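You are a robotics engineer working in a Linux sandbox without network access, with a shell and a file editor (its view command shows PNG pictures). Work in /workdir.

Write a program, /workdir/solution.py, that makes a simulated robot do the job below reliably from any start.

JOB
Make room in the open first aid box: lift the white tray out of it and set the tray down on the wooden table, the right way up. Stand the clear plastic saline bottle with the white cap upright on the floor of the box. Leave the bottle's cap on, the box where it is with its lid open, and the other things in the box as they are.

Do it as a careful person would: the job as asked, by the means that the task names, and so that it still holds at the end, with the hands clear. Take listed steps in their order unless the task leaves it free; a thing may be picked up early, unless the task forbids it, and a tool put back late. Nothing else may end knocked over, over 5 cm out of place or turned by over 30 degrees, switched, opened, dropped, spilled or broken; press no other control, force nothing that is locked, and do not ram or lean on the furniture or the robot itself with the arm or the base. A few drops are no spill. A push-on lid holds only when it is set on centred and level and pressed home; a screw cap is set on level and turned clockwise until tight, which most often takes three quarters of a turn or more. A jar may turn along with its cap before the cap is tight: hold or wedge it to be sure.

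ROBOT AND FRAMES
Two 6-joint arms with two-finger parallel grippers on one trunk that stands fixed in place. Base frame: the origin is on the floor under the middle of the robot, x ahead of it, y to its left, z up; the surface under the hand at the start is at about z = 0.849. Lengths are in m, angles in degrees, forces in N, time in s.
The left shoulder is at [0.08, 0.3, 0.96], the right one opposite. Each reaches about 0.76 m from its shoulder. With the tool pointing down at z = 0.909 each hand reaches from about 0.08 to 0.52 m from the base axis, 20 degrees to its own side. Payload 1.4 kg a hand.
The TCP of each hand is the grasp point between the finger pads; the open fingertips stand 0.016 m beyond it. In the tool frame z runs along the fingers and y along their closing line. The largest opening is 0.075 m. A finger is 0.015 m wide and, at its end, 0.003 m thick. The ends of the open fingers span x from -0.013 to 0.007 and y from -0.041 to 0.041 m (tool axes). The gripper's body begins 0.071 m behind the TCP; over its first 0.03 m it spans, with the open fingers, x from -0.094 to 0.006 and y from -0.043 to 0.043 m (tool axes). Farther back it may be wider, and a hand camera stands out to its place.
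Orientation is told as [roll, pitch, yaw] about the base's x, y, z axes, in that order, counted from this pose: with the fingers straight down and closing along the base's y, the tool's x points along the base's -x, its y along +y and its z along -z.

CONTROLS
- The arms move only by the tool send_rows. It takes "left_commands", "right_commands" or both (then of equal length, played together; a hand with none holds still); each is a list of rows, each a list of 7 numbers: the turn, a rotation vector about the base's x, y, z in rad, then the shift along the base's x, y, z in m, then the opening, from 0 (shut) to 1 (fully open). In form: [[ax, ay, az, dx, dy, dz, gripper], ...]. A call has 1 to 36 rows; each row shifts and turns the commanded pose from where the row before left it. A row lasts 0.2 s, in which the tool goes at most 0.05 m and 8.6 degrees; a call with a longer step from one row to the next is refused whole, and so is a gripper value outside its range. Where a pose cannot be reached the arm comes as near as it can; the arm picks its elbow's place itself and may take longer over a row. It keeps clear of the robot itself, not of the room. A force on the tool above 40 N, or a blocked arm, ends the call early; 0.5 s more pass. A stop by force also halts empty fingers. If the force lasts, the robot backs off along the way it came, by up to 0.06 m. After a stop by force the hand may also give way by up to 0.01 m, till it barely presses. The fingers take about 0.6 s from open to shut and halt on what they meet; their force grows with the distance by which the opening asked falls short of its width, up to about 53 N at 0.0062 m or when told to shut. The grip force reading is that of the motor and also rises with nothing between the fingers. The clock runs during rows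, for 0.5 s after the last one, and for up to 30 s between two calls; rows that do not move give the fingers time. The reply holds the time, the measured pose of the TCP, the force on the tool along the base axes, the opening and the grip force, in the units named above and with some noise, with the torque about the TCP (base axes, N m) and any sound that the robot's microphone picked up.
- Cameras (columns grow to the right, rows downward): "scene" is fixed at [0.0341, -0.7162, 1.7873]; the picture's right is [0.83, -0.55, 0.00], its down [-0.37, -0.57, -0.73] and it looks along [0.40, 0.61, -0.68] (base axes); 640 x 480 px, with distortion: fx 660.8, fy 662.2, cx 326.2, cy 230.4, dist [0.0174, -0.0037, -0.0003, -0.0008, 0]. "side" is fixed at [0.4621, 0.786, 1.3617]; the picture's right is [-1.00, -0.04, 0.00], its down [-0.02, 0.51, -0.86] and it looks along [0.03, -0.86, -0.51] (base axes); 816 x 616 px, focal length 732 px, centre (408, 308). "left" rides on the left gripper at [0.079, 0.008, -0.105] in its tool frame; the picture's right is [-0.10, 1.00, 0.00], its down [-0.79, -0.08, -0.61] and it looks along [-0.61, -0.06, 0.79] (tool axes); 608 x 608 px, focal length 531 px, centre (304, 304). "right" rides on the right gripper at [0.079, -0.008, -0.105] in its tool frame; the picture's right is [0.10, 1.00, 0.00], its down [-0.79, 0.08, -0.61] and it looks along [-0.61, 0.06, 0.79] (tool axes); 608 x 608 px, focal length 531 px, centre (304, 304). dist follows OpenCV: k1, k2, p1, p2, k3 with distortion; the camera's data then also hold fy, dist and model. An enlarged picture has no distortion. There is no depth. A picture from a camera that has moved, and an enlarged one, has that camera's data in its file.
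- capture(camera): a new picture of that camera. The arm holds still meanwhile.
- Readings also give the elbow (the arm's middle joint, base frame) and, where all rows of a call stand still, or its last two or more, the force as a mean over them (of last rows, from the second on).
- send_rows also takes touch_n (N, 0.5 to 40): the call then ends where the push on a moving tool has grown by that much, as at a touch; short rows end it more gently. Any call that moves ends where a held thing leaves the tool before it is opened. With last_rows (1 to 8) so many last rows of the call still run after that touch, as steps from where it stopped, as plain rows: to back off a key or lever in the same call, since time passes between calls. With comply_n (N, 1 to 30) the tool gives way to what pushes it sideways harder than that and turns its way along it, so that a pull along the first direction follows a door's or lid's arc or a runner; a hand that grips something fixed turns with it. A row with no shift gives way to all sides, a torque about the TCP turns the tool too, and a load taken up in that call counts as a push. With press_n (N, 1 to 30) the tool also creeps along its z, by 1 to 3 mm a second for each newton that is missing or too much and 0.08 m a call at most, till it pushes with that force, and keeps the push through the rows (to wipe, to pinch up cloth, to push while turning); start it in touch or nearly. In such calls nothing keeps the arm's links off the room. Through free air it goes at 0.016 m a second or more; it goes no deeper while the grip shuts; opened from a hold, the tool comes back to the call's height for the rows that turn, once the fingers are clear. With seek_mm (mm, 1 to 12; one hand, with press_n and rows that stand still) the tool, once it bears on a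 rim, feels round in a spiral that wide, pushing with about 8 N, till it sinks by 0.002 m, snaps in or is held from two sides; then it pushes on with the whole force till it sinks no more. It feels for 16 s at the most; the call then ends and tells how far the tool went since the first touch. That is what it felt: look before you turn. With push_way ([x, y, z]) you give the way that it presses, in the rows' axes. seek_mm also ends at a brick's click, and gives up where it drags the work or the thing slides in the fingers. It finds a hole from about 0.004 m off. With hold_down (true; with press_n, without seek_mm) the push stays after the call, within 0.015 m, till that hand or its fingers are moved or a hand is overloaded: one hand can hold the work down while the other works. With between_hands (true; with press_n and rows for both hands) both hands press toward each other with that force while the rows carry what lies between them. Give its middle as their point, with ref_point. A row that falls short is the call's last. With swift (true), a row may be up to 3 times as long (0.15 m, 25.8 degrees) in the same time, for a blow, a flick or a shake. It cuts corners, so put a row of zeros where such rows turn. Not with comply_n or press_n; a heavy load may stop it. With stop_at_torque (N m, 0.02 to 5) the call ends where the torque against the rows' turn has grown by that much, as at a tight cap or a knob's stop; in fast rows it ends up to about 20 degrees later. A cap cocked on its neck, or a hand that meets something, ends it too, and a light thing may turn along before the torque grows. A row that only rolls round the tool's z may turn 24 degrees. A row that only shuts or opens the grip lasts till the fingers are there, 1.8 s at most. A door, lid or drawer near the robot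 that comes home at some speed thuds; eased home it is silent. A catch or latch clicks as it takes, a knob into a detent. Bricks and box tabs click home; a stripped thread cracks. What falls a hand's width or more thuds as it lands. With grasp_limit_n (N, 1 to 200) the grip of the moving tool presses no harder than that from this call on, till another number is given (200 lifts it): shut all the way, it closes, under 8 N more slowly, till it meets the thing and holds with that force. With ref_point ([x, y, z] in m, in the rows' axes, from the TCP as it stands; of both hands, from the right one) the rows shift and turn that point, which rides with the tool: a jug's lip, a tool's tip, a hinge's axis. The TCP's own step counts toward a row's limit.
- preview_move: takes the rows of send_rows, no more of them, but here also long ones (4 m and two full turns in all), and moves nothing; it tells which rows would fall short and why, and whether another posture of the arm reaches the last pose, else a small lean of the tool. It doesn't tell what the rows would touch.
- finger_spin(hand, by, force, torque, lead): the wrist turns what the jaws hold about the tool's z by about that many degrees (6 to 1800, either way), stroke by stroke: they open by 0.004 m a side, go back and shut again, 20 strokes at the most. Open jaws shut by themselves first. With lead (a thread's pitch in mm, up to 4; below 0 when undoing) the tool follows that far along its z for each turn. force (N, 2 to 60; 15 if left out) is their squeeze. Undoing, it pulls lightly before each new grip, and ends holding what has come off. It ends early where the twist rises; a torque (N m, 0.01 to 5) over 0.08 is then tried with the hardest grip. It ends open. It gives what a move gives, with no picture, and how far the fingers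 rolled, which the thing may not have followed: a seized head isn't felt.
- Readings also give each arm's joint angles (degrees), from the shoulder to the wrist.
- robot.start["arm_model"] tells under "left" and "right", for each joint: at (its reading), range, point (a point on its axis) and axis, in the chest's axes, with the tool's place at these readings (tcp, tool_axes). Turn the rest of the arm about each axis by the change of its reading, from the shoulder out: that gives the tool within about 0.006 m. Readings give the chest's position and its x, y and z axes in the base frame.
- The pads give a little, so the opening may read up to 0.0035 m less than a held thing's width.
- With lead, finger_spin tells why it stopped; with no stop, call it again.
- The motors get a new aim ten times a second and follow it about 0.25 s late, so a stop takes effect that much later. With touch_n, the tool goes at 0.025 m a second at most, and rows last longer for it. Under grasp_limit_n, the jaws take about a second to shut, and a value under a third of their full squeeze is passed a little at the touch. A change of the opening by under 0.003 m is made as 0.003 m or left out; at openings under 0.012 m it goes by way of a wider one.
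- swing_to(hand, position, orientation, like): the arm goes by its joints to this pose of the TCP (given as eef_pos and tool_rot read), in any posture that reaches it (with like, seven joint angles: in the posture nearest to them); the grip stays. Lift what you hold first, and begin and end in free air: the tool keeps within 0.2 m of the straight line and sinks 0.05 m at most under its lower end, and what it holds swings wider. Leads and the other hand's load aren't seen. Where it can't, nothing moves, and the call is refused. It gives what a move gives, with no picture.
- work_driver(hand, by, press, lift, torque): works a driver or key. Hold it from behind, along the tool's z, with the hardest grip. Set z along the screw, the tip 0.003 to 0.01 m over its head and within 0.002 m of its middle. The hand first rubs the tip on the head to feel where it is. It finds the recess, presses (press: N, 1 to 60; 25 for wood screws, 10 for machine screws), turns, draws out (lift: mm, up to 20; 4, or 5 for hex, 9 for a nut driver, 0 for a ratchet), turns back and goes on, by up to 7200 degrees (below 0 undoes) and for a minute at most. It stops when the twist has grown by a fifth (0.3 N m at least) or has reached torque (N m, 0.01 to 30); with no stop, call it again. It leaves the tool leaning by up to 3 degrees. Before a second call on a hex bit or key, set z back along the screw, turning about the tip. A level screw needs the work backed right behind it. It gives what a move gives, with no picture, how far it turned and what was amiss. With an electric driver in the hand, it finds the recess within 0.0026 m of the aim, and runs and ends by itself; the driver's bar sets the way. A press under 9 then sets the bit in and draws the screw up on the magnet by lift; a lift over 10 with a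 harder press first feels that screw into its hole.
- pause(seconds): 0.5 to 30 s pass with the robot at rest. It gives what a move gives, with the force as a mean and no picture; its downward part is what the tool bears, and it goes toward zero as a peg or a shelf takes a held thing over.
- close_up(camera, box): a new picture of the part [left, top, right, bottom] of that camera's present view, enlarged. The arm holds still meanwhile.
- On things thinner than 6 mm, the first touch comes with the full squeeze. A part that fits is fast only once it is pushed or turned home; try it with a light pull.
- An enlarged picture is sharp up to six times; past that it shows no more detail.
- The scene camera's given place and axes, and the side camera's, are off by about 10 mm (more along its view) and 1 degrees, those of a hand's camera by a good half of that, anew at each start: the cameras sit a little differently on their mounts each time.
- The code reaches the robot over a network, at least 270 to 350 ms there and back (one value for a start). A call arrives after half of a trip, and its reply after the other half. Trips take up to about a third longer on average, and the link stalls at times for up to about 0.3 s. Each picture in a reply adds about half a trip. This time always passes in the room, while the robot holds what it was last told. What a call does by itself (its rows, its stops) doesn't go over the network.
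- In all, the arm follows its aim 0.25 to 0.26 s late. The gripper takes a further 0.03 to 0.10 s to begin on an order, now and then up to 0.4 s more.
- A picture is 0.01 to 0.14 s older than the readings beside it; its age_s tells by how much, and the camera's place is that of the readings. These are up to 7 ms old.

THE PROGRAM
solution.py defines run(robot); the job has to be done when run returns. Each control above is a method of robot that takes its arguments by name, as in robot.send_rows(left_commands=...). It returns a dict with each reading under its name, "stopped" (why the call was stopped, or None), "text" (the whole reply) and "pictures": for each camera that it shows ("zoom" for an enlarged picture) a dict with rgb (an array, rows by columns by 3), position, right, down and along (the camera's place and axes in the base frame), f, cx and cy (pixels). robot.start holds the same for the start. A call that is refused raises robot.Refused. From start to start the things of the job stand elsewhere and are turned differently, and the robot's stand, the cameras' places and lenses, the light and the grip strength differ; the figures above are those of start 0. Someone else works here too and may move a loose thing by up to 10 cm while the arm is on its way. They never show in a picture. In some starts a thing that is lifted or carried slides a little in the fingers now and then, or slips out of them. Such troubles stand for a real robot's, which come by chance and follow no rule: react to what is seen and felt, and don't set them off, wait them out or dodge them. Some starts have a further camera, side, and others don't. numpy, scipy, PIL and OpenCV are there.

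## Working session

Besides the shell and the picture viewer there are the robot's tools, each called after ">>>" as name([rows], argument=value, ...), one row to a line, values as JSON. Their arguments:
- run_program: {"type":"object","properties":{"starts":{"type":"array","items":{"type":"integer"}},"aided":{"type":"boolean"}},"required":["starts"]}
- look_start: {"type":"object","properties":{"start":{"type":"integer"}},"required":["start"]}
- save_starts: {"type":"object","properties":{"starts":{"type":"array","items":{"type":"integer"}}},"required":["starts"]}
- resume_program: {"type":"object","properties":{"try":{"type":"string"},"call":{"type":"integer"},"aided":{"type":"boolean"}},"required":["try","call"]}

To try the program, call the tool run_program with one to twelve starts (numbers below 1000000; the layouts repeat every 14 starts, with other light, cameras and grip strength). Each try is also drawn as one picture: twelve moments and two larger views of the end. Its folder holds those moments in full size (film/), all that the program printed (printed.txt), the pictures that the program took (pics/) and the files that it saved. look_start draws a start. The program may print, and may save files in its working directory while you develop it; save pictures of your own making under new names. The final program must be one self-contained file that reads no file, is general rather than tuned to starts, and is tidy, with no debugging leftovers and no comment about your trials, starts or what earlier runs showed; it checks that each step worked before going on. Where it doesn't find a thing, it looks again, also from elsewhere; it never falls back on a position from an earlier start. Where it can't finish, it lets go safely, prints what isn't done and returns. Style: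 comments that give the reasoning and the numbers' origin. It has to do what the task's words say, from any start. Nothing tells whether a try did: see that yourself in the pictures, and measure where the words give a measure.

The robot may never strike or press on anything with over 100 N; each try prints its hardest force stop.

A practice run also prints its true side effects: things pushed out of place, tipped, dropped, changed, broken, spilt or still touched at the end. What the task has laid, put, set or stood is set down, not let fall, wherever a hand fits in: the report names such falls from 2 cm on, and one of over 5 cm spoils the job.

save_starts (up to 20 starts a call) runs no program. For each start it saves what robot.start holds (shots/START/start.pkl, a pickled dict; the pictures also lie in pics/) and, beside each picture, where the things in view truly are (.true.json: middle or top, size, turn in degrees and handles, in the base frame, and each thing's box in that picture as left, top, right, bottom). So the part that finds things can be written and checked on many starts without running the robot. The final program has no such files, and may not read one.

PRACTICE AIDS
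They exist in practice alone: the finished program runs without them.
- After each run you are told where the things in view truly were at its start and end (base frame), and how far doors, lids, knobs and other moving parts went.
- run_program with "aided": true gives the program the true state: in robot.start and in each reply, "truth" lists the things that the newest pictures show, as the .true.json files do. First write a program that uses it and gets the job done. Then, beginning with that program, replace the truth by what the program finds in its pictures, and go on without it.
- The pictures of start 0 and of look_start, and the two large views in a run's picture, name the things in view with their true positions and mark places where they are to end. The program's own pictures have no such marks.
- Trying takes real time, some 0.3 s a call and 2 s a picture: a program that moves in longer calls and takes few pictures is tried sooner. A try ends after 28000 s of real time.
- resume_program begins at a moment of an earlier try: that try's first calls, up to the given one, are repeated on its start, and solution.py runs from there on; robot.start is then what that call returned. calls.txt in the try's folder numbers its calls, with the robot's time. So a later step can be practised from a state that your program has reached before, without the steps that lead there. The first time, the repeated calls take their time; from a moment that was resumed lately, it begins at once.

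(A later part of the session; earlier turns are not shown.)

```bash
        height = (inv(world.frame(place.parent) @ place.frame) @ world.frame(name))[2, 3]
        if behind < 0.004 or height > 0.012:
            raise Trouble(f"the {name} has not come to rest on its place")
        body.fingers(hand, 0.8 * OPEN[name])
        world.release(name, place.parent)
        body.rise(hand)

    # -- what to do next

    def tray_is_out(self):
        return self.world.parent("tray") == "table"

    def bottle_is_in(self):
        return self.world.parent("bottle") == "box"

    def plan_tray(self):
        """Take the tray to the table; where there is no room for it, make some first."""
        planner, world = self.planner, self.world
        # Beside the box's ends first, then all round it, and then a tighter place will do.
        for views, spare in (([(-0.03, 0.2), (-0.07, -0.2)], 0.022),
                             ([(0.07, 0.26), (-0.12, 0.24), (-0.17, 0), (-0.07, -0.33)], 0.014)):
            self.eyes.survey_table(views)
            plan = planner.plan("tray", planner.table_places("tray", world.frame("tray")[:3, 3], spare))
            if plan:
                return plan
        reserved = planner.place_without_bottle()
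        return reserved and planner.plan("bottle", planner.table_places(
            "bottle", self.handy_spot(), reserved=reserved))

    def plan_bottle(self):
        """Take the bottle to the box; if no one grip serves both ends, stand it nearer first."""
        planner = self.planner
        self.eyes.survey_floor()
        self.eyes.glance_at_table()
        return (planner.plan("bottle", planner.floor_places())
                or planner.plan("bottle", planner.table_places("bottle", self.handy_spot())))

    def handy_spot(self):
        """A point that the arm nearer the box reaches with ease, toward the other arm."""
        box = self.world.frame("box")[:3, 3]
        arm = min(self.world.arms.values(), key=lambda arm: norm(arm.base - box))
        return arm.base + turn("z", -40 * arm.side) @ (0.45, 0, 0)

    def step(self):
        """See how things stand, and make the move that comes next. True if none is left."""
        world = self.world
        for hand in HANDS:
            self.get_clear(hand)
        self.body.park_free_hands()
        for name in SHAPES:
            if world.parent(name) not in HANDS:
                self.eyes.locate(name)
        if not any(world.load(hand) for hand in HANDS):
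            if self.tray_is_out() and self.bottle_is_in():
                return True
            self.plan = self.plan_bottle() if self.tray_is_out() else self.plan_tray()
            if self.plan is None:
                raise Trouble("no grip and place go together")
            self.pick()
        self.put_down()
        return False

    def get_clear(self, hand):
        """From wherever a hand has stopped: settle what it holds, and raise it."""
        world, body, name = self.world, self.body, self.world.load(hand)
        if name and not self.holds(hand, name):
            world.forget(name)
            self.eyes.fallen.add(name)
        if not world.load(hand) and body.gap[hand] == 0:
            body.fingers(hand, world.arms[hand].read_gap(world.reading) + 0.02)
        body.rise(hand)

    def give_up(self):
        """Lower what is still held till it rests, let it go, and take the hands away."""
        world, body = self.world, self.body
        for hand in HANDS:
            name = world.load(hand)
            if name:
                with suppress(Trouble):  # which is the touch, or the end of the reach
                    for _ in range(20):
                        body.move(hand, shifted(world.frame(hand), -0.025 * UP), pace=0.004)
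                world.forget(name)
            with suppress(Trouble):
                self.get_clear(hand)
                body.park(hand)
        if not self.tray_is_out():
            print("Not done: the tray has not been seen standing on the table.")
        if not self.bottle_is_in():
            print("Not done: the bottle has not been seen standing in the box.")


def run(robot):
    job = Job(robot)
    for _ in range(8):  # the job takes three steps; the others are for troubles
        try:
            if job.step():
                print("Done: the tray is on the table and the bottle stands in the box.")
                return
        except Trouble as trouble:
            print(f"Trouble: {trouble}.")
    job.give_up()
E
python3 - <<'E'
import sys; sys.path.insert(0,'/workdir/dev')
from ed import *
f='/workdir/dev/devlog.py'
between(f,"@_wrap(Job, 'plan')","@_wrap(Space",'''@_wrap(Planner, 'plan')
def _plan(old, s, name, places, *a, **k):
    t = time.process_time(); r = old(s, name, places, *a, **k)
    _log(f'PLAN {name} places={len(places)}', r and (r.hand, round(180 - tilt_of(r.grip)), r.place.parent, r.place.frame[:3, 3] * 1e3, round(heading(r.place.frame[:, 0])), round(r.place.hover, 3)), f'{time.process_time()-t:.1f}s', 'errors', s.world.joint_errors('left'), s.world.joint_errors('right'))
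    pickle.dump((s.space.table.bare, s.space.floor.bare, _snap(s.world), r and (r.hand, r.grip, tuple(r.place))), open(f'plan{_N[0]:03d}_{name}.pkl', 'wb'))
    return r
''')
sub(f,"    t = time.process_time(); b = _snap(s);","    _FIT[0] = None; t = time.process_time(); b = _snap(s);")
sub(f,"    _S.append((getattr","    if r is None: return r\n    _S.append((getattr")
sub(f,"tilt {tilt_of(T):.1f} {time.process_time()-t:.1f}s')","tilt {tilt_of(T):.1f}' + (f' tcp {inv(s.grip(name))[:3,3]*1e3} lean {180-tilt_of(s.grip(name)):.0f}' if s.parent(name) in HANDS else ''))")
E
./mk.sh dev; export OMP_NUM_THREADS=1 OPENBLAS_NUM_THREADS=1; cat > t6.py <<'E'
from pm import *
np.set_printoptions(precision=3,suppress=True,linewidth=220)
d,S,st=load('008_start7'); j,plan=job_at(d,sorted(glob.glob(d+'/plan*bottle.pkl'))[0]); w=j.world
def park(w):
    w.reading=dict(w.reading)
    for h in HANDS: w.reading[h+'_joint angles']=[0,-50,0,120,55,90,0]
r0=w.reading; w.reading=pickle.load(open(d+'/c089.pkl','rb'))[2]; B=w.links['bottle']; Bf=w.frame('bottle')
for n in (94,95):
    for around in ('box',None):
        w.forget('bottle'); t=time.time(); r=j.eyes.search(pic_of(d,n),'bottle',around,True); print(n,around,r,r and (w.parent('bottle'),w.frame('bottle')[:3,2:].T),time.time()-t)
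    j.space.map_table(pic_of(d,n),w.frame(pic_of(d,n).camera+' camera'))
park(w); P=j.planner
def both():
    t=time.time(); r=P.plan('bottle',P.floor_places()) or P.plan('bottle',P.table_places('bottle',j.handy_spot()))
    return r and (r.hand,round(180-tilt_of(r.grip)),w.arms[r.hand].joints(w.frame('bottle')@inv(r.grip)).round(),r.place.parent,r.place.frame[:3,3]),round(time.time()-t,1)
print(both())
for at in ((.42,-.17),(.42,-.3)):
  for A in bottle_attitudes([90],0)[::4]:
    w.put('bottle','table',w.frame('table')@shifted(A,(*at,0)),0); print(at,round(heading(A[:,2])),*both())
w.put('bottle','table',Bf,0); print(both())
E
python3 t6.py
```

```text
1766 ../solution.py
94 box True ('askew', array([[0.458, 0.344, 0.819],
       [0.46 , 0.069, 0.861]])) 4.755046129226685
94 None True ('table', array([[-0.056, -0.998,  0.   ],
       [ 0.264, -0.185,  0.877]])) 7.087548732757568
95 box True ('askew', array([[0.112, 0.994, 0.011],
       [0.579, 0.006, 0.898]])) 4.712731122970581
95 None True ('table', array([[ 0.364,  0.931,  0.   ],
       [ 0.392, -0.218,  0.877]])) 6.549452543258667
(None, 0.1)
(0.42, -0.17) 0 None 0.1
(0.42, -0.17) 29 None 0.1
(0.42, -0.17) 59 None 0.1
(0.42, -0.17) 88 None 0.1
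(0.42, -0.17) 118 ('right', 75, array([ 41.,  31.,  92.,  60., 105., -76.]), 'box', array([0.002, 0.074, 0.003])) 0.3
(0.42, -0.17) 147 ('right', 75, array([  41.,   15.,  116.,   45.,  104., -106.]), 'box', array([0.002, 0.074, 0.003])) 0.2
(0.42, -0.17) 176 ('right', 55, array([ 30.,  -1., 133.,  17., 109.,  29.]), 'table', array([0.365, 0.   , 0.   ])) 0.2
(0.42, -0.17) -154 None 0.1
(0.42, -0.17) -125 ('right', 40, array([ -1.,  -0., 139.,   7.,  51., -43.]), 'table', array([0.365, 0.   , 0.   ])) 0.2
(0.42, -0.17) -96 ('right', 75, array([ -2.,  21., 107.,  51.,  75.,  93.]), 'box', array([0.002, 0.074, 0.003])) 0.1
(0.42, -0.17) -66 None 0.9
(0.42, -0.17) -37 None 0.1
(0.42, -0.17) -7 None 0.1
(0.42, -0.3) 0 None 0.1
(0.42, -0.3) 29 None 0.1
(0.42, -0.3) 59 None 0.1
(0.42, -0.3) 88 ('right', 60, array([ 17.,  30.,  91.,  70., 118., 111.]), 'table', array([0.365, 0.   , 0.   ])) 1.0
(0.42, -0.3) 118 ('right', 45, array([ 24.,  16., 115.,  46., 135.,  86.]), 'table', array([0.365, 0.   , 0.   ])) 0.3
(0.42, -0.3) 147 ('right', 55, array([ 15.,  -2., 134.,  23., 115.,  42.]), 'table', array([0.365, 0.   , 0.   ])) 0.2
(0.42, -0.3) 176 ('right', 55, array([  2., -10., 142.,  13.,  93.,   5.]), 'table', array([0.365, 0.   , 0.   ])) 0.2
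(0.42, -0.3) -154 ('right', 55, array([-12.,  -5., 137.,  19.,  69., -32.]), 'table', array([0.365, 0.   , 0.   ])) 0.2
(0.42, -0.3) -125 ('right', 75, array([-23.,  12., 120.,  45.,  75., 102.]), 'box', array([0.002, 0.074, 0.003])) 0.2
(0.42, -0.3) -96 ('right', 75, array([-23.,  28.,  97.,  59.,  76.,  72.]), 'box', array([0.002, 0.074, 0.003])) 0.2
(0.42, -0.3) -66 None 0.1
(0.42, -0.3) -37 None 0.1
(0.42, -0.3) -7 None 0.1
(('left', 60, array([58., 40., 69., 12., 90.,  0.]), 'box', array([0.01 , 0.074, 0.003])), 0.2)
```

>>> run_program(starts=[2,3,4,5,8,9,10,11,12,13], aided=true)

```text
start 2: the program ran to its end; ended at 275 s after 132 calls; force stops 0; side effects: aid tray is still touched; picture: runs/009_start2/film.png
truly, at the start (base frame, m): white tray middle [0.482, 0.227, 0.961], turned -89.0 degrees; wooden table top [0.728, -0.092, 0.854], turned -89.0 degrees; clear saline bottle middle [0.408, -0.022, 0.923], turned 164.0 degrees; balm jar lid middle [0.449, 0.176, 0.904], turned -69.0 degrees; green balm jar middle [0.449, 0.176, 0.882], turned -69.0 degrees; first aid box middle [0.486, 0.162, 0.917], turned -89.0 degrees; dark green carton middle [0.511, 0.184, 0.888], turned -88.0 degrees; light blue carton middle [0.508, 0.14, 0.89], turned -88.0 degrees; clear saline bottle cap middle [0.408, -0.022, 0.986], turned 164.0 degrees; white tape cover middle [0.643, -0.074, 0.867], turned -69.0 degrees; tape spool middle [0.643, -0.074, 0.867], turned -69.0 degrees; gauze packet middle [0.722, -0.19, 0.859]; red carrying handle middle [0.64, 0.165, 1.019], turned to 0.0 degrees (shut 0.0, open 90.0); first aid box lid middle [0.639, 0.165, 1.046], turned to 115.0 degrees (shut 0.0, open 115.0); bandage roll middle [0.737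, -0.098, 0.866]; red latch middle [0.645, 0.165, 1.136], turned to -20.0 degrees (shut 0.0, open 80.0)
truly, at the end (base frame, m): white tray middle [0.568, 0.419, 1.047], turned -80.0 degrees; wooden table top [0.728, -0.092, 0.854], turned -89.0 degrees; clear saline bottle middle [0.408, -0.022, 0.923], turned 164.0 degrees; first aid box lid middle [0.639, 0.165, 1.046], turned to 115.0 degrees (shut 0.0, open 115.0); red carrying handle middle [0.64, 0.165, 1.019], turned to 0.1 degrees (shut 0.0, open 90.0); red latch middle [0.645, 0.165, 1.136], turned to -20.0 degrees (shut 0.0, open 80.0); dark green carton middle [0.511, 0.184, 0.888], turned -88.0 degrees; first aid box middle [0.486, 0.162, 0.917], turned -89.0 degrees; balm jar lid middle [0.449, 0.176, 0.904], turned -69.0 degrees; green balm jar middle [0.449, 0.176, 0.882], turned -69.0 degrees; light blue carton middle [0.508, 0.14, 0.89], turned -88.0 degrees; clear saline bottle cap middle [0.408, -0.022, 0.986], turned 164.0 degrees
truly, parts that move: red carrying handle turns from 0 (shut) to 90 (open) degrees: 0 at the start, 0 to 0.1 on the way, 0.1 at the end; first aid box lid turns from 0 (shut) to 115 (open) degrees: 115 at the start, 115 to 115 on the way, 115 at the end; red latch turns from 0 (shut) to 80 (open) degrees: -20 at the start, -20 to -20 on the way, -20 at the end
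Trouble: the place for the tray is taken.
Trouble: no place for the tray is within reach.
Trouble: no place for the tray is within reach.
Trouble: no place for the tray is within reach.
Trouble: no place for the tray is within reach.
Trouble: no place for the tray is within reach.
Trouble: no place for the tray is within reach.
Trouble: no place for the tray is within reach.
Traceback (most recent call last):
  File "solution.py", line 1763, in run
    try: _run(_Robot(robot))
         ~~~~^^^^^^^^^^^^^^^
  File "solution.py", line 1687, in run
    job.give_up()
    ~~~~~~~~~~~^^
  File "solution.py", line 1665, in give_up
    with suppress(Trouble):  # which is the touch, or the end of the reach
         ^^^^^^^^
NameError: name 'suppress' is not defined

calls 133 real 359s cpu 63s

start 3: the program ran to its end; ended at 286 s after 137 calls; force stops 0; side effects: none; picture: runs/009_start3/film.png
truly, at the start (base frame, m): white tray middle [0.552, 0.187, 0.967], turned -95.0 degrees; wooden table top [0.653, -0.254, 0.859], turned -95.0 degrees; clear saline bottle middle [0.489, -0.222, 0.928], turned -78.0 degrees; clear saline bottle cap middle [0.489, -0.222, 0.992], turned -78.0 degrees; green balm jar middle [0.514, 0.14, 0.887], turned -75.0 degrees; balm jar lid middle [0.514, 0.14, 0.909], turned -75.0 degrees; white tape cover middle [0.57, -0.227, 0.873], turned -75.0 degrees; tape spool middle [0.57, -0.227, 0.873], turned -75.0 degrees; first aid box middle [0.55, 0.122, 0.922], turned -95.0 degrees; dark green carton middle [0.576, 0.142, 0.893], turned -94.0 degrees; light blue carton middle [0.569, 0.098, 0.895], turned -94.0 degrees; gauze packet middle [0.636, -0.351, 0.864]; bandage roll middle [0.662, -0.261, 0.871];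 short bandage roll middle [0.71, -0.233, 0.872]; white tape cover middle [0.709, -0.191, 0.873], turned -145.0 degrees; tape spool middle [0.709, -0.191, 0.873], turned -145.0 degrees
truly, at the end (base frame, m): white tray middle [0.401, -0.101, 0.875], turned 179.0 degrees; wooden table top [0.653, -0.254, 0.859], turned -95.0 degrees; clear saline bottle middle [0.549, 0.197, 0.931], turned -39.0 degrees; first aid box top [0.546, 0.123, 0.862], turned -95.0 degrees; clear saline bottle cap middle [0.549, 0.197, 0.995], turned -39.0 degrees; balm jar lid middle [0.514, 0.141, 0.909], turned -75.0 degrees; green balm jar middle [0.514, 0.141, 0.887], turned -75.0 degrees; first aid box middle [0.55, 0.123, 0.922], turned -95.0 degrees; white tape cover middle [0.57, -0.227, 0.873], turned -75.0 degrees; tape spool middle [0.57, -0.227, 0.873], turned -75.0 degrees; dark green carton middle [0.576, 0.142, 0.893], turned -94.0 degrees; light blue carton middle [0.569, 0.098, 0.895], turned -94.0 degrees
truly, parts that move: first aid box lid turns from 0 (shut) to 115 (open) degrees: 115 at the start, 115 to 115 on the way, 115 at the end; red carrying handle turns from 0 (shut) to 90 (open) degrees: 0 at the start, 0 to 0.1 on the way, 0.1 at the end; red latch turns from 0 (shut) to 80 (open) degrees: -20 at the start, -20 to -20 on the way, -20 at the end
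touch 0.006 [ 2.3 -6.1  3.7]
touch 0.006 [ 1.2 -1.3 -1.3]
Done: the tray is on the table and the bottle stands in the box.
calls 138 real 370s cpu 51s

start 4: the program ran to its end; ended at 330 s after 157 calls; force stops 0; side effects: none; picture: runs/009_start4/film.png
truly, at the start (base frame, m): white tray middle [0.544, 0.188, 0.956], turned -83.0 degrees; wooden table top [0.736, -0.245, 0.849], turned -83.0 degrees; clear saline bottle middle [0.508, -0.185, 0.918], turned -155.0 degrees; clear saline bottle cap middle [0.508, -0.185, 0.981], turned -155.0 degrees; white tape cover middle [0.649, -0.236, 0.862], turned -63.0 degrees; tape spool middle [0.649, -0.236, 0.862], turned -63.0 degrees; green balm jar middle [0.516, 0.135, 0.877], turned -63.0 degrees; balm jar lid middle [0.516, 0.135, 0.899], turned -63.0 degrees; first aid box middle [0.554, 0.124, 0.912], turned -83.0 degrees; dark green carton middle [0.577, 0.149, 0.883], turned -82.0 degrees; light blue carton middle [0.578, 0.104, 0.885], turned -82.0 degrees; gauze packet middle [0.739, -0.344, 0.854]; bandage roll middle [0.746, -0.25, 0.861]; short bandage roll middle [0.787, -0.212, 0.861]; white tape cover middle [0.777, -0.172, 0.862], turned -133.0 degrees; tape spool middle [0.777, -0.172, 0.862], turned -133.0 degrees
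truly, at the end (base frame, m): white tray middle [0.443, -0.085, 0.864], turned -170.0 degrees; wooden table top [0.736, -0.245, 0.849], turned -83.0 degrees; clear saline bottle middle [0.541, 0.195, 0.921], turned -119.0 degrees; clear saline bottle cap middle [0.541, 0.195, 0.984], turned -119.0 degrees; balm jar lid middle [0.516, 0.134, 0.899], turned -63.0 degrees; green balm jar middle [0.516, 0.134, 0.877], turned -63.0 degrees; first aid box middle [0.554, 0.124, 0.912], turned -83.0 degrees; dark green carton middle [0.577, 0.149, 0.883], turned -82.0 degrees; light blue carton middle [0.578, 0.104, 0.885], turned -82.0 degrees
truly, parts that move: first aid box lid turns from 0 (shut) to 115 (open) degrees: 115 at the start, 115 to 115 on the way, 115 at the end; red latch turns from 0 (shut) to 80 (open) degrees: -20 at the start, -20 to -20 on the way, -20 at the end; red carrying handle turns from 0 (shut) to 90 (open) degrees: 0 at the start, 0 to 0.1 on the way, 0.1 at the end
touch 0.006 [ 1.5 -2.3  2.6]
touch 0.006 [ 0.9 -0.5 -1.5]
Done: the tray is on the table and the bottle stands in the box.
calls 158 real 407s cpu 58s

start 5: the program ran to its end; ended at 315 s after 142 calls; force stops 0; side effects: none; picture: runs/009_start5/film.png
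truly, at the start (base frame, m): white tray middle [0.466, 0.105, 0.96], turned -93.0 degrees; wooden table top [0.712, -0.233, 0.853], turned -93.0 degrees; clear saline bottle middle [0.424, -0.17, 0.922], turned 157.0 degrees; clear saline bottle cap middle [0.424, -0.17, 0.986], turned 157.0 degrees; green balm jar middle [0.429, 0.057, 0.881], turned -73.0 degrees; balm jar lid middle [0.429, 0.057, 0.903], turned -73.0 degrees; white tape cover middle [0.628, -0.209, 0.867], turned -73.0 degrees; tape spool middle [0.628, -0.209, 0.866], turned -73.0 degrees; dark green carton middle [0.491, 0.06, 0.887], turned -92.0 degrees; first aid box middle [0.465, 0.04, 0.916], turned -93.0 degrees; light blue carton middle [0.485, 0.017, 0.889], turned -92.0 degrees; gauze packet middle [0.698, -0.33, 0.858]; bandage roll middle [0.721, -0.239, 0.865]; red carrying handle middle [0.618, 0.032, 1.018], turned to 0.0 degrees (shut 0.0, open 90.0); first aid box lid middle [0.617, 0.032, 1.045], turned to 115.0 degrees (shut 0.0, open 115.0); short bandage roll middle [0.768, -0.209, 0.866]
truly, at the end (base frame, m): white tray middle [0.63, 0.261, 0.868], turned -100.0 degrees; wooden table top [0.712, -0.233, 0.853], turned -93.0 degrees; clear saline bottle middle [0.467, 0.111, 0.925], turned -175.0 degrees; first aid box top [0.462, 0.041, 0.856], turned -93.0 degrees; clear saline bottle cap middle [0.467, 0.111, 0.989], turned -175.0 degrees; balm jar lid middle [0.429, 0.057, 0.903], turned -73.0 degrees; green balm jar middle [0.429, 0.057, 0.881], turned -73.0 degrees; first aid box middle [0.465, 0.041, 0.916], turned -93.0 degrees; dark green carton middle [0.491, 0.061, 0.887], turned -92.0 degrees; light blue carton middle [0.485, 0.017, 0.889], turned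 -92.0 degrees; white tape cover middle [0.628, -0.209, 0.867], turned -73.0 degrees; tape spool middle [0.628, -0.209, 0.866], turned -73.0 degrees; first aid box lid middle [0.617, 0.032, 1.045], turned to 115.0 degrees (shut 0.0, open 115.0)
truly, parts that move: red carrying handle turns from 0 (shut) to 90 (open) degrees: 0 at the start, 0 to 0.2 on the way, 0.2 at the end; first aid box lid turns from 0 (shut) to 115 (open) degrees: 115 at the start, 115 to 115 on the way, 115 at the end; red latch turns from 0 (shut) to 80 (open) degrees: -20 at the start, -20 to -20 on the way, -20 at the end
touch 0.006 [ 4.2 -0.2  1.1]
touch 0.012 [ 6.2 -1.9 -1.7]
Done: the tray is on the table and the bottle stands in the box.
calls 143 real 387s cpu 56s

start 8: the program ran to its end; ended at 191 s after 104 calls; force stops 0; side effects: aid tray is still touched; picture: runs/009_start8/film.png
truly, at the start (base frame, m): white tray middle [0.54, 0.203, 0.951], turned -95.0 degrees; wooden table top [0.646, -0.188, 0.844], turned -95.0 degrees; clear saline bottle middle [0.441, -0.221, 0.912], turned 86.0 degrees; clear saline bottle cap middle [0.441, -0.221, 0.976], turned 86.0 degrees; balm jar lid middle [0.502, 0.156, 0.893], turned -75.0 degrees; green balm jar middle [0.502, 0.156, 0.871], turned -75.0 degrees; first aid box middle [0.537, 0.138, 0.906], turned -95.0 degrees; white tape cover middle [0.563, -0.162, 0.857], turned -75.0 degrees; tape spool middle [0.563, -0.162, 0.857], turned -75.0 degrees; dark green carton middle [0.564, 0.158, 0.877], turned -94.0 degrees; light blue carton middle [0.556, 0.114, 0.879], turned -94.0 degrees; gauze packet middle [0.629, -0.286, 0.848]; bandage roll middle [0.654, -0.195, 0.856]; short bandage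 roll middle [0.702, -0.167, 0.856]; white tape cover middle [0.701, -0.126, 0.857], turned -145.0 degrees; tape spool middle [0.701, -0.126, 0.857], turned -145.0 degrees
truly, at the end (base frame, m): white tray middle [0.536, 0.198, 1.003], turned -95.0 degrees; wooden table top [0.646, -0.188, 0.844], turned -95.0 degrees; clear saline bottle middle [0.441, -0.221, 0.912], turned 86.0 degrees; first aid box middle [0.537, 0.139, 0.906], turned -95.0 degrees; balm jar lid middle [0.502, 0.156, 0.893], turned -75.0 degrees; dark green carton middle [0.564, 0.158, 0.877], turned -94.0 degrees; green balm jar middle [0.502, 0.156, 0.871], turned -75.0 degrees; light blue carton middle [0.556, 0.114, 0.879], turned -94.0 degrees; first aid box lid middle [0.689, 0.125, 1.036], turned to 115.0 degrees (shut 0.0, open 115.0); red carrying handle middle [0.69, 0.124, 1.008], turned to 0.1 degrees (shut 0.0, open 90.0); red latch middle [0.695, 0.124, 1.125], turned to -20.0 degrees (shut 0.0, open 80.0); clear saline bottle cap middle [0.441, -0.221, 0.976], turned 86.0 degrees; white tape cover middle [0.563, -0.162, 0.857], turned -75.0 degrees; tape spool middle [0.563, -0.162, 0.857], turned -75.0 degrees; white tape cover middle [0.701, -0.126, 0.857], turned -145.0 degrees; tape spool middle [0.701, -0.126, 0.857], turned -145.0 degrees
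truly, parts that move: first aid box lid turns from 0 (shut) to 115 (open) degrees: 115 at the start, 115 to 115 on the way, 115 at the end; red carrying handle turns from 0 (shut) to 90 (open) degrees: 0 at the start, 0 to 0.1 on the way, 0.1 at the end; red latch turns from 0 (shut) to 80 (open) degrees: -20 at the start, -20 to -20 on the way, -20 at the end
Trouble: no place for the tray is within reach.
Trouble: no place for the tray is within reach.
Trouble: no place for the tray is within reach.
Trouble: no place for the tray is within reach.
Trouble: no place for the tray is within reach.
Trouble: no place for the tray is within reach.
Trouble: no place for the tray is within reach.
Trouble: no place for the tray is within reach.
Traceback (most recent call last):
  File "solution.py", line 1763, in run
    try: _run(_Robot(robot))
         ~~~~^^^^^^^^^^^^^^^
  File "solution.py", line 1687, in run
    job.give_up()
    ~~~~~~~~~~~^^
  File "solution.py", line 1665, in give_up
    with suppress(Trouble):  # which is the touch, or the end of the reach
         ^^^^^^^^
NameError: name 'suppress' is not defined

calls 105 real 277s cpu 49s

start 9: the program ran to its end; ended at 236 s after 125 calls; force stops 0; side effects: none; picture: runs/009_start9/film.png
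truly, at the start (base frame, m): white tray middle [0.552, 0.311, 0.948], turned -90.0 degrees; wooden table top [0.693, -0.192, 0.84], turned -90.0 degrees; clear saline bottle middle [0.379, -0.021, 0.909], turned 143.0 degrees; first aid box top [0.552, 0.246, 0.843], turned -90.0 degrees; balm jar lid middle [0.518, 0.261, 0.89], turned -70.0 degrees; green balm jar middle [0.518, 0.261, 0.868], turned -70.0 degrees; white tape cover middle [0.608, -0.173, 0.854], turned -70.0 degrees; tape spool middle [0.608, -0.173, 0.854], turned -70.0 degrees; first aid box middle [0.555, 0.246, 0.903], turned -90.0 degrees; dark green carton middle [0.58, 0.268, 0.874], turned -89.0 degrees; light blue carton middle [0.576, 0.224, 0.876], turned -89.0 degrees; gauze packet middle [0.685, -0.291, 0.845]; clear saline bottle cap middle [0.379, -0.021, 0.973], turned 143.0 degrees; bandage roll middle [0.702, -0.198, 0.853]; short bandage roll middle [0.747, -0.166, 0.853]; white tape cover middle [0.742, -0.125, 0.854], turned -140.0 degrees
truly, at the end (base frame, m): white tray middle [0.638, -0.012, 0.856], turned -98.0 degrees; wooden table top [0.693, -0.192, 0.84], turned -90.0 degrees; clear saline bottle middle [0.549, 0.319, 0.912], turned -168.0 degrees; first aid box top [0.552, 0.247, 0.843], turned -90.0 degrees; clear saline bottle cap middle [0.549, 0.319, 0.976], turned -168.0 degrees; balm jar lid middle [0.518, 0.261, 0.89], turned -70.0 degrees; green balm jar middle [0.518, 0.261, 0.868], turned -70.0 degrees; first aid box middle [0.555, 0.247, 0.903], turned -90.0 degrees; dark green carton middle [0.58, 0.268, 0.874], turned -89.0 degrees; light blue carton middle [0.576, 0.224, 0.876], turned -89.0 degrees; first aid box lid middle [0.707, 0.246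, 1.033], turned to 115.0 degrees (shut 0.0, open 115.0); white tape cover middle [0.608, -0.173, 0.854], turned -70.0 degrees; tape spool middle [0.608, -0.173, 0.854], turned -70.0 degrees; red latch middle [0.713, 0.246, 1.122], turned to -20.0 degrees (shut 0.0, open 80.0); red carrying handle middle [0.708, 0.246, 1.005], turned to 0.1 degrees (shut 0.0, open 90.0)
truly, parts that move: first aid box lid turns from 0 (shut) to 115 (open) degrees: 115 at the start, 115 to 115 on the way, 115 at the end; red carrying handle turns from 0 (shut) to 90 (open) degrees: 0 at the start, 0 to 0.1 on the way, 0.1 at the end; red latch turns from 0 (shut) to 80 (open) degrees: -20 at the start, -20 to -20 on the way, -20 at the end
touch 0.006 [ 2.9 -1.3  1.2]
touch 0.006 [ 2.1  0.5 -1.6]
Done: the tray is on the table and the bottle stands in the box.
calls 126 real 319s cpu 45s

start 10: the program ran to its end; ended at 270 s after 135 calls; force stops 0; side effects: none; picture: runs/009_start10/film.png
truly, at the start (base frame, m): white tray middle [0.51, 0.208, 0.954], turned -89.0 degrees; wooden table top [0.696, -0.111, 0.846], turned -89.0 degrees; clear saline bottle middle [0.485, -0.191, 0.915], turned 170.0 degrees; first aid box top [0.512, 0.144, 0.849], turned -89.0 degrees; clear saline bottle cap middle [0.485, -0.191, 0.979], turned 170.0 degrees; green balm jar middle [0.478, 0.157, 0.874], turned -69.0 degrees; first aid box middle [0.515, 0.144, 0.909], turned -89.0 degrees; dark green carton middle [0.539, 0.166, 0.88], turned -88.0 degrees; light blue carton middle [0.537, 0.122, 0.882], turned -88.0 degrees; white tape cover middle [0.61, -0.094, 0.86], turned -69.0 degrees; tape spool middle [0.61, -0.094, 0.86], turned -69.0 degrees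; gauze packet middle [0.69, -0.21, 0.851]; bandage roll middle [0.705, -0.117, 0.858]; red carrying handle middle [0.668, 0.146, 1.011], turned to 0.0 degrees (shut 0.0, open 90.0); short bandage roll middle [0.75, -0.084, 0.859]; first aid box lid middle [0.667, 0.147, 1.039], turned to 115.0 degrees (shut 0.0, open 115.0)
truly, at the end (base frame, m): white tray middle [0.43, 0.365, 0.862], turned -80.0 degrees; wooden table top [0.696, -0.111, 0.846], turned -89.0 degrees; clear saline bottle middle [0.502, 0.213, 0.918], turned -151.0 degrees; first aid box top [0.512, 0.144, 0.849], turned -89.0 degrees; clear saline bottle cap middle [0.502, 0.213, 0.982], turned -151.0 degrees; balm jar lid middle [0.478, 0.157, 0.896], turned -69.0 degrees; green balm jar middle [0.478, 0.157, 0.874], turned -69.0 degrees; first aid box middle [0.515, 0.144, 0.909], turned -89.0 degrees; dark green carton middle [0.539, 0.166, 0.88], turned -88.0 degrees; light blue carton middle [0.537, 0.122, 0.882], turned -88.0 degrees; first aid box lid middle [0.667, 0.147, 1.039], turned to 115.0 degrees (shut 0.0, open 115.0)
truly, parts that move: red carrying handle turns from 0 (shut) to 90 (open) degrees: 0 at the start, 0 to 0.1 on the way, 0.1 at the end; first aid box lid turns from 0 (shut) to 115 (open) degrees: 115 at the start, 115 to 115 on the way, 115 at the end; red latch turns from 0 (shut) to 80 (open) degrees: -20 at the start, -20 to -20 on the way, -20 at the end
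touch 0.006 [ 1.4 -0.2  0.8]
touch 0.006 [ 0.8 -0.2 -1.1]
Done: the tray is on the table and the bottle stands in the box.
calls 136 real 341s cpu 47s

start 11: the program ran to its end; ended at 275 s after 131 calls; force stops 0; side effects: none; picture: runs/009_start11/film.png
truly, at the start (base frame, m): white tray middle [0.482, 0.169, 0.962], turned -87.0 degrees; wooden table top [0.684, -0.144, 0.855], turned -87.0 degrees; clear saline bottle middle [0.392, -0.172, 0.924], turned -57.0 degrees; first aid box top [0.485, 0.104, 0.858], turned -87.0 degrees; clear saline bottle cap middle [0.392, -0.172, 0.988], turned -57.0 degrees; green balm jar middle [0.451, 0.117, 0.883], turned -67.0 degrees; balm jar lid middle [0.451, 0.117, 0.905], turned -67.0 degrees; dark green carton middle [0.512, 0.127, 0.889], turned -86.0 degrees; first aid box middle [0.489, 0.105, 0.918], turned -87.0 degrees; light blue carton middle [0.511, 0.083, 0.891], turned -86.0 degrees; white tape cover middle [0.598, -0.13, 0.869], turned -67.0 degrees; tape spool middle [0.598, -0.13, 0.868], turned -67.0 degrees; gauze packet middle [0.681, -0.243, 0.86]; red carrying handle middle [0.642, 0.112, 1.02], turned to 0.0 degrees (shut 0.0, open 90.0); bandage roll middle [0.693, -0.15, 0.867]; first aid box lid middle [0.641, 0.113, 1.047], turned to 115.0 degrees (shut 0.0, open 115.0)
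truly, at the end (base frame, m): white tray middle [0.4, 0.327, 0.87], turned -79.0 degrees; wooden table top [0.684, -0.144, 0.855], turned -87.0 degrees; clear saline bottle middle [0.481, 0.175, 0.927], turned -19.0 degrees; first aid box top [0.485, 0.105, 0.858], turned -87.0 degrees; clear saline bottle cap middle [0.481, 0.175, 0.991], turned -19.0 degrees; balm jar lid middle [0.451, 0.117, 0.905], turned -67.0 degrees; green balm jar middle [0.451, 0.117, 0.883], turned -67.0 degrees; first aid box middle [0.489, 0.105, 0.918], turned -87.0 degrees; dark green carton middle [0.512, 0.128, 0.889], turned -86.0 degrees; light blue carton middle [0.511, 0.083, 0.891], turned -86.0 degrees; first aid box lid middle [0.641, 0.113, 1.047], turned to 115.0 degrees (shut 0.0, open 115.0); red latch middle [0.647, 0.113, 1.137], turned to -20.0 degrees (shut 0.0, open 80.0); red carrying handle middle [0.642, 0.113, 1.02], turned to 0.1 degrees (shut 0.0, open 90.0); white tape cover middle [0.598, -0.13, 0.869], turned -67.0 degrees; tape spool middle [0.598, -0.13, 0.868], turned -67.0 degrees
truly, parts that move: red carrying handle turns from 0 (shut) to 90 (open) degrees: 0 at the start, 0 to 0.1 on the way, 0.1 at the end; first aid box lid turns from 0 (shut) to 115 (open) degrees: 115 at the start, 115 to 115 on the way, 115 at the end; red latch turns from 0 (shut) to 80 (open) degrees: -20 at the start, -20 to -20 on the way, -20 at the end
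touch 0.006 [ 1.7 -0.2 -0.2]
touch 0.006 [ 4.2 -1.2 -1.9]
Done: the tray is on the table and the bottle stands in the box.
calls 132 real 348s cpu 49s

start 12: the program ran to its end; ended at 841 s after 215 calls; force stops 0; side effects: none; picture: runs/009_start12/film.png
truly, at the start (base frame, m): white tray middle [0.502, 0.095, 0.948], turned -96.0 degrees; wooden table top [0.715, -0.252, 0.84], turned -96.0 degrees; clear saline bottle middle [0.435, -0.258, 0.909], turned 173.0 degrees; clear saline bottle cap middle [0.435, -0.258, 0.973], turned 173.0 degrees; balm jar lid middle [0.464, 0.048, 0.89], turned -76.0 degrees; green balm jar middle [0.464, 0.048, 0.868], turned -76.0 degrees; dark green carton middle [0.526, 0.049, 0.874], turned -95.0 degrees; first aid box middle [0.499, 0.03, 0.903], turned -96.0 degrees; light blue carton middle [0.518, 0.005, 0.876], turned -95.0 degrees; white tape cover middle [0.632, -0.224, 0.854], turned -76.0 degrees; tape spool middle [0.632, -0.224, 0.854], turned -76.0 degrees; red carrying handle middle [0.652, 0.014, 1.005], turned to 0.0 degrees (shut 0.0, open 90.0); gauze packet middle [0.697, -0.349, 0.845]; first aid box lid middle [0.651, 0.015, 1.033], turned to 115.0 degrees (shut 0.0, open 115.0); bandage roll middle [0.723, -0.259, 0.853]
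truly, at the end (base frame, m): white tray middle [0.494, 0.085, 0.951], turned -101.0 degrees; wooden table top [0.715, -0.252, 0.84], turned -96.0 degrees; clear saline bottle middle [0.435, -0.258, 0.909], turned 173.0 degrees; clear saline bottle cap middle [0.435, -0.258, 0.973], turned 173.0 degrees; balm jar lid middle [0.464, 0.049, 0.89], turned -76.0 degrees; green balm jar middle [0.464, 0.049, 0.868], turned -76.0 degrees; first aid box middle [0.499, 0.032, 0.903], turned -96.0 degrees; dark green carton middle [0.526, 0.05, 0.874], turned -95.0 degrees; white tape cover middle [0.632, -0.224, 0.854], turned -76.0 degrees; tape spool middle [0.632, -0.224, 0.854], turned -76.0 degrees
truly, parts that move: red carrying handle turns from 0 (shut) to 90 (open) degrees: 0 at the start, 0 to 0.1 on the way, 0.1 at the end; first aid box lid turns from 0 (shut) to 115 (open) degrees: 115 at the start, 115 to 115 on the way, 115 at the end; red latch turns from 0 (shut) to 80 (open) degrees: -20 at the start, -20 to -20 on the way, -20 at the end
Trouble: stopped in row 11 (left hand): the held thing left the tool; the commanded pose is now the measured one.
Trouble: the tray is nowhere to be seen.
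Trouble: the tray is nowhere to be seen.
Trouble: the tray is nowhere to be seen.
Trouble: the tray is nowhere to be seen.
Trouble: the tray is nowhere to be seen.
Trouble: the tray is nowhere to be seen.
Trouble: the tray is nowhere to be seen.
Traceback (most recent call last):
  File "solution.py", line 1763, in run
    try: _run(_Robot(robot))
         ~~~~^^^^^^^^^^^^^^^
  File "solution.py", line 1687, in run
    job.give_up()
    ~~~~~~~~~~~^^
  File "solution.py", line 1669, in give_up
    with suppress(Trouble):
         ^^^^^^^^
NameError: name 'suppress' is not defined

calls 216 real 955s cpu 281s

start 13: the program ran to its end; ended at 794 s after 199 calls; force stops 0; side effects: white tray was let fall 4 cm into its place; picture: runs/009_start13/film.png
truly, at the start (base frame, m): white tray middle [0.574, 0.209, 0.96], turned -95.0 degrees; wooden table top [0.672, -0.258, 0.852], turned -95.0 degrees; clear saline bottle middle [0.359, -0.054, 0.921], turned -29.0 degrees; green balm jar middle [0.536, 0.163, 0.88], turned -75.0 degrees; white tape cover middle [0.589, -0.231, 0.866], turned -75.0 degrees; tape spool middle [0.589, -0.231, 0.866], turned -75.0 degrees; first aid box middle [0.571, 0.145, 0.915], turned -95.0 degrees; dark green carton middle [0.598, 0.164, 0.886], turned -94.0 degrees; light blue carton middle [0.59, 0.12, 0.888], turned -94.0 degrees; gauze packet middle [0.654, -0.355, 0.857]; clear saline bottle cap middle [0.359, -0.054, 0.985], turned -29.0 degrees; bandage roll middle [0.68, -0.265, 0.864]; short bandage roll middle [0.728, -0.237, 0.865]; white tape cover middle [0.727, -0.195, 0.866], turned -145.0 degrees; tape spool middle [0.727, -0.195, 0.866], turned -145.0 degrees; red carrying handle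 middle [0.724, 0.13, 1.017], turned to 0.0 degrees (shut 0.0, open 90.0)
truly, at the end (base frame, m): white tray middle [0.564, 0.195, 0.963], turned -102.0 degrees; wooden table top [0.672, -0.258, 0.852], turned -95.0 degrees; clear saline bottle middle [0.359, -0.054, 0.921], turned -29.0 degrees; clear saline bottle cap middle [0.359, -0.054, 0.985], turned -29.0 degrees; balm jar lid middle [0.536, 0.163, 0.902], turned -75.0 degrees; green balm jar middle [0.536, 0.163, 0.88], turned -75.0 degrees; white tape cover middle [0.589, -0.231, 0.866], turned -75.0 degrees; tape spool middle [0.589, -0.231, 0.866], turned -75.0 degrees; first aid box middle [0.571, 0.145, 0.915], turned -95.0 degrees; dark green carton middle [0.598, 0.164, 0.886], turned -94.0 degrees; gauze packet middle [0.654, -0.355, 0.857]; light blue carton middle [0.59, 0.12, 0.888], turned -94.0 degrees
truly, parts that move: red carrying handle turns from 0 (shut) to 90 (open) degrees: 0 at the start, 0 to 0.1 on the way, 0.1 at the end; first aid box lid turns from 0 (shut) to 115 (open) degrees: 115 at the start, 115 to 115 on the way, 115 at the end; red latch turns from 0 (shut) to 80 (open) degrees: -20 at the start, -20 to -20 on the way, -20 at the end
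Trouble: stopped in row 15 (left hand): the held thing left the tool; the commanded pose is now the measured one.
Trouble: the tray is nowhere to be seen.
Trouble: the tray is nowhere to be seen.
Trouble: the tray is nowhere to be seen.
Trouble: the tray is nowhere to be seen.
Trouble: the tray is nowhere to be seen.
Trouble: the tray is nowhere to be seen.
Trouble: the tray is nowhere to be seen.
Traceback (most recent call last):
  File "solution.py", line 1763, in run
    try: _run(_Robot(robot))
         ~~~~^^^^^^^^^^^^^^^
  File "solution.py", line 1687, in run
    job.give_up()
    ~~~~~~~~~~~^^
  File "solution.py", line 1669, in give_up
    with suppress(Trouble):
         ^^^^^^^^
NameError: name 'suppress' is not defined

calls 200 real 935s cpu 280s
```

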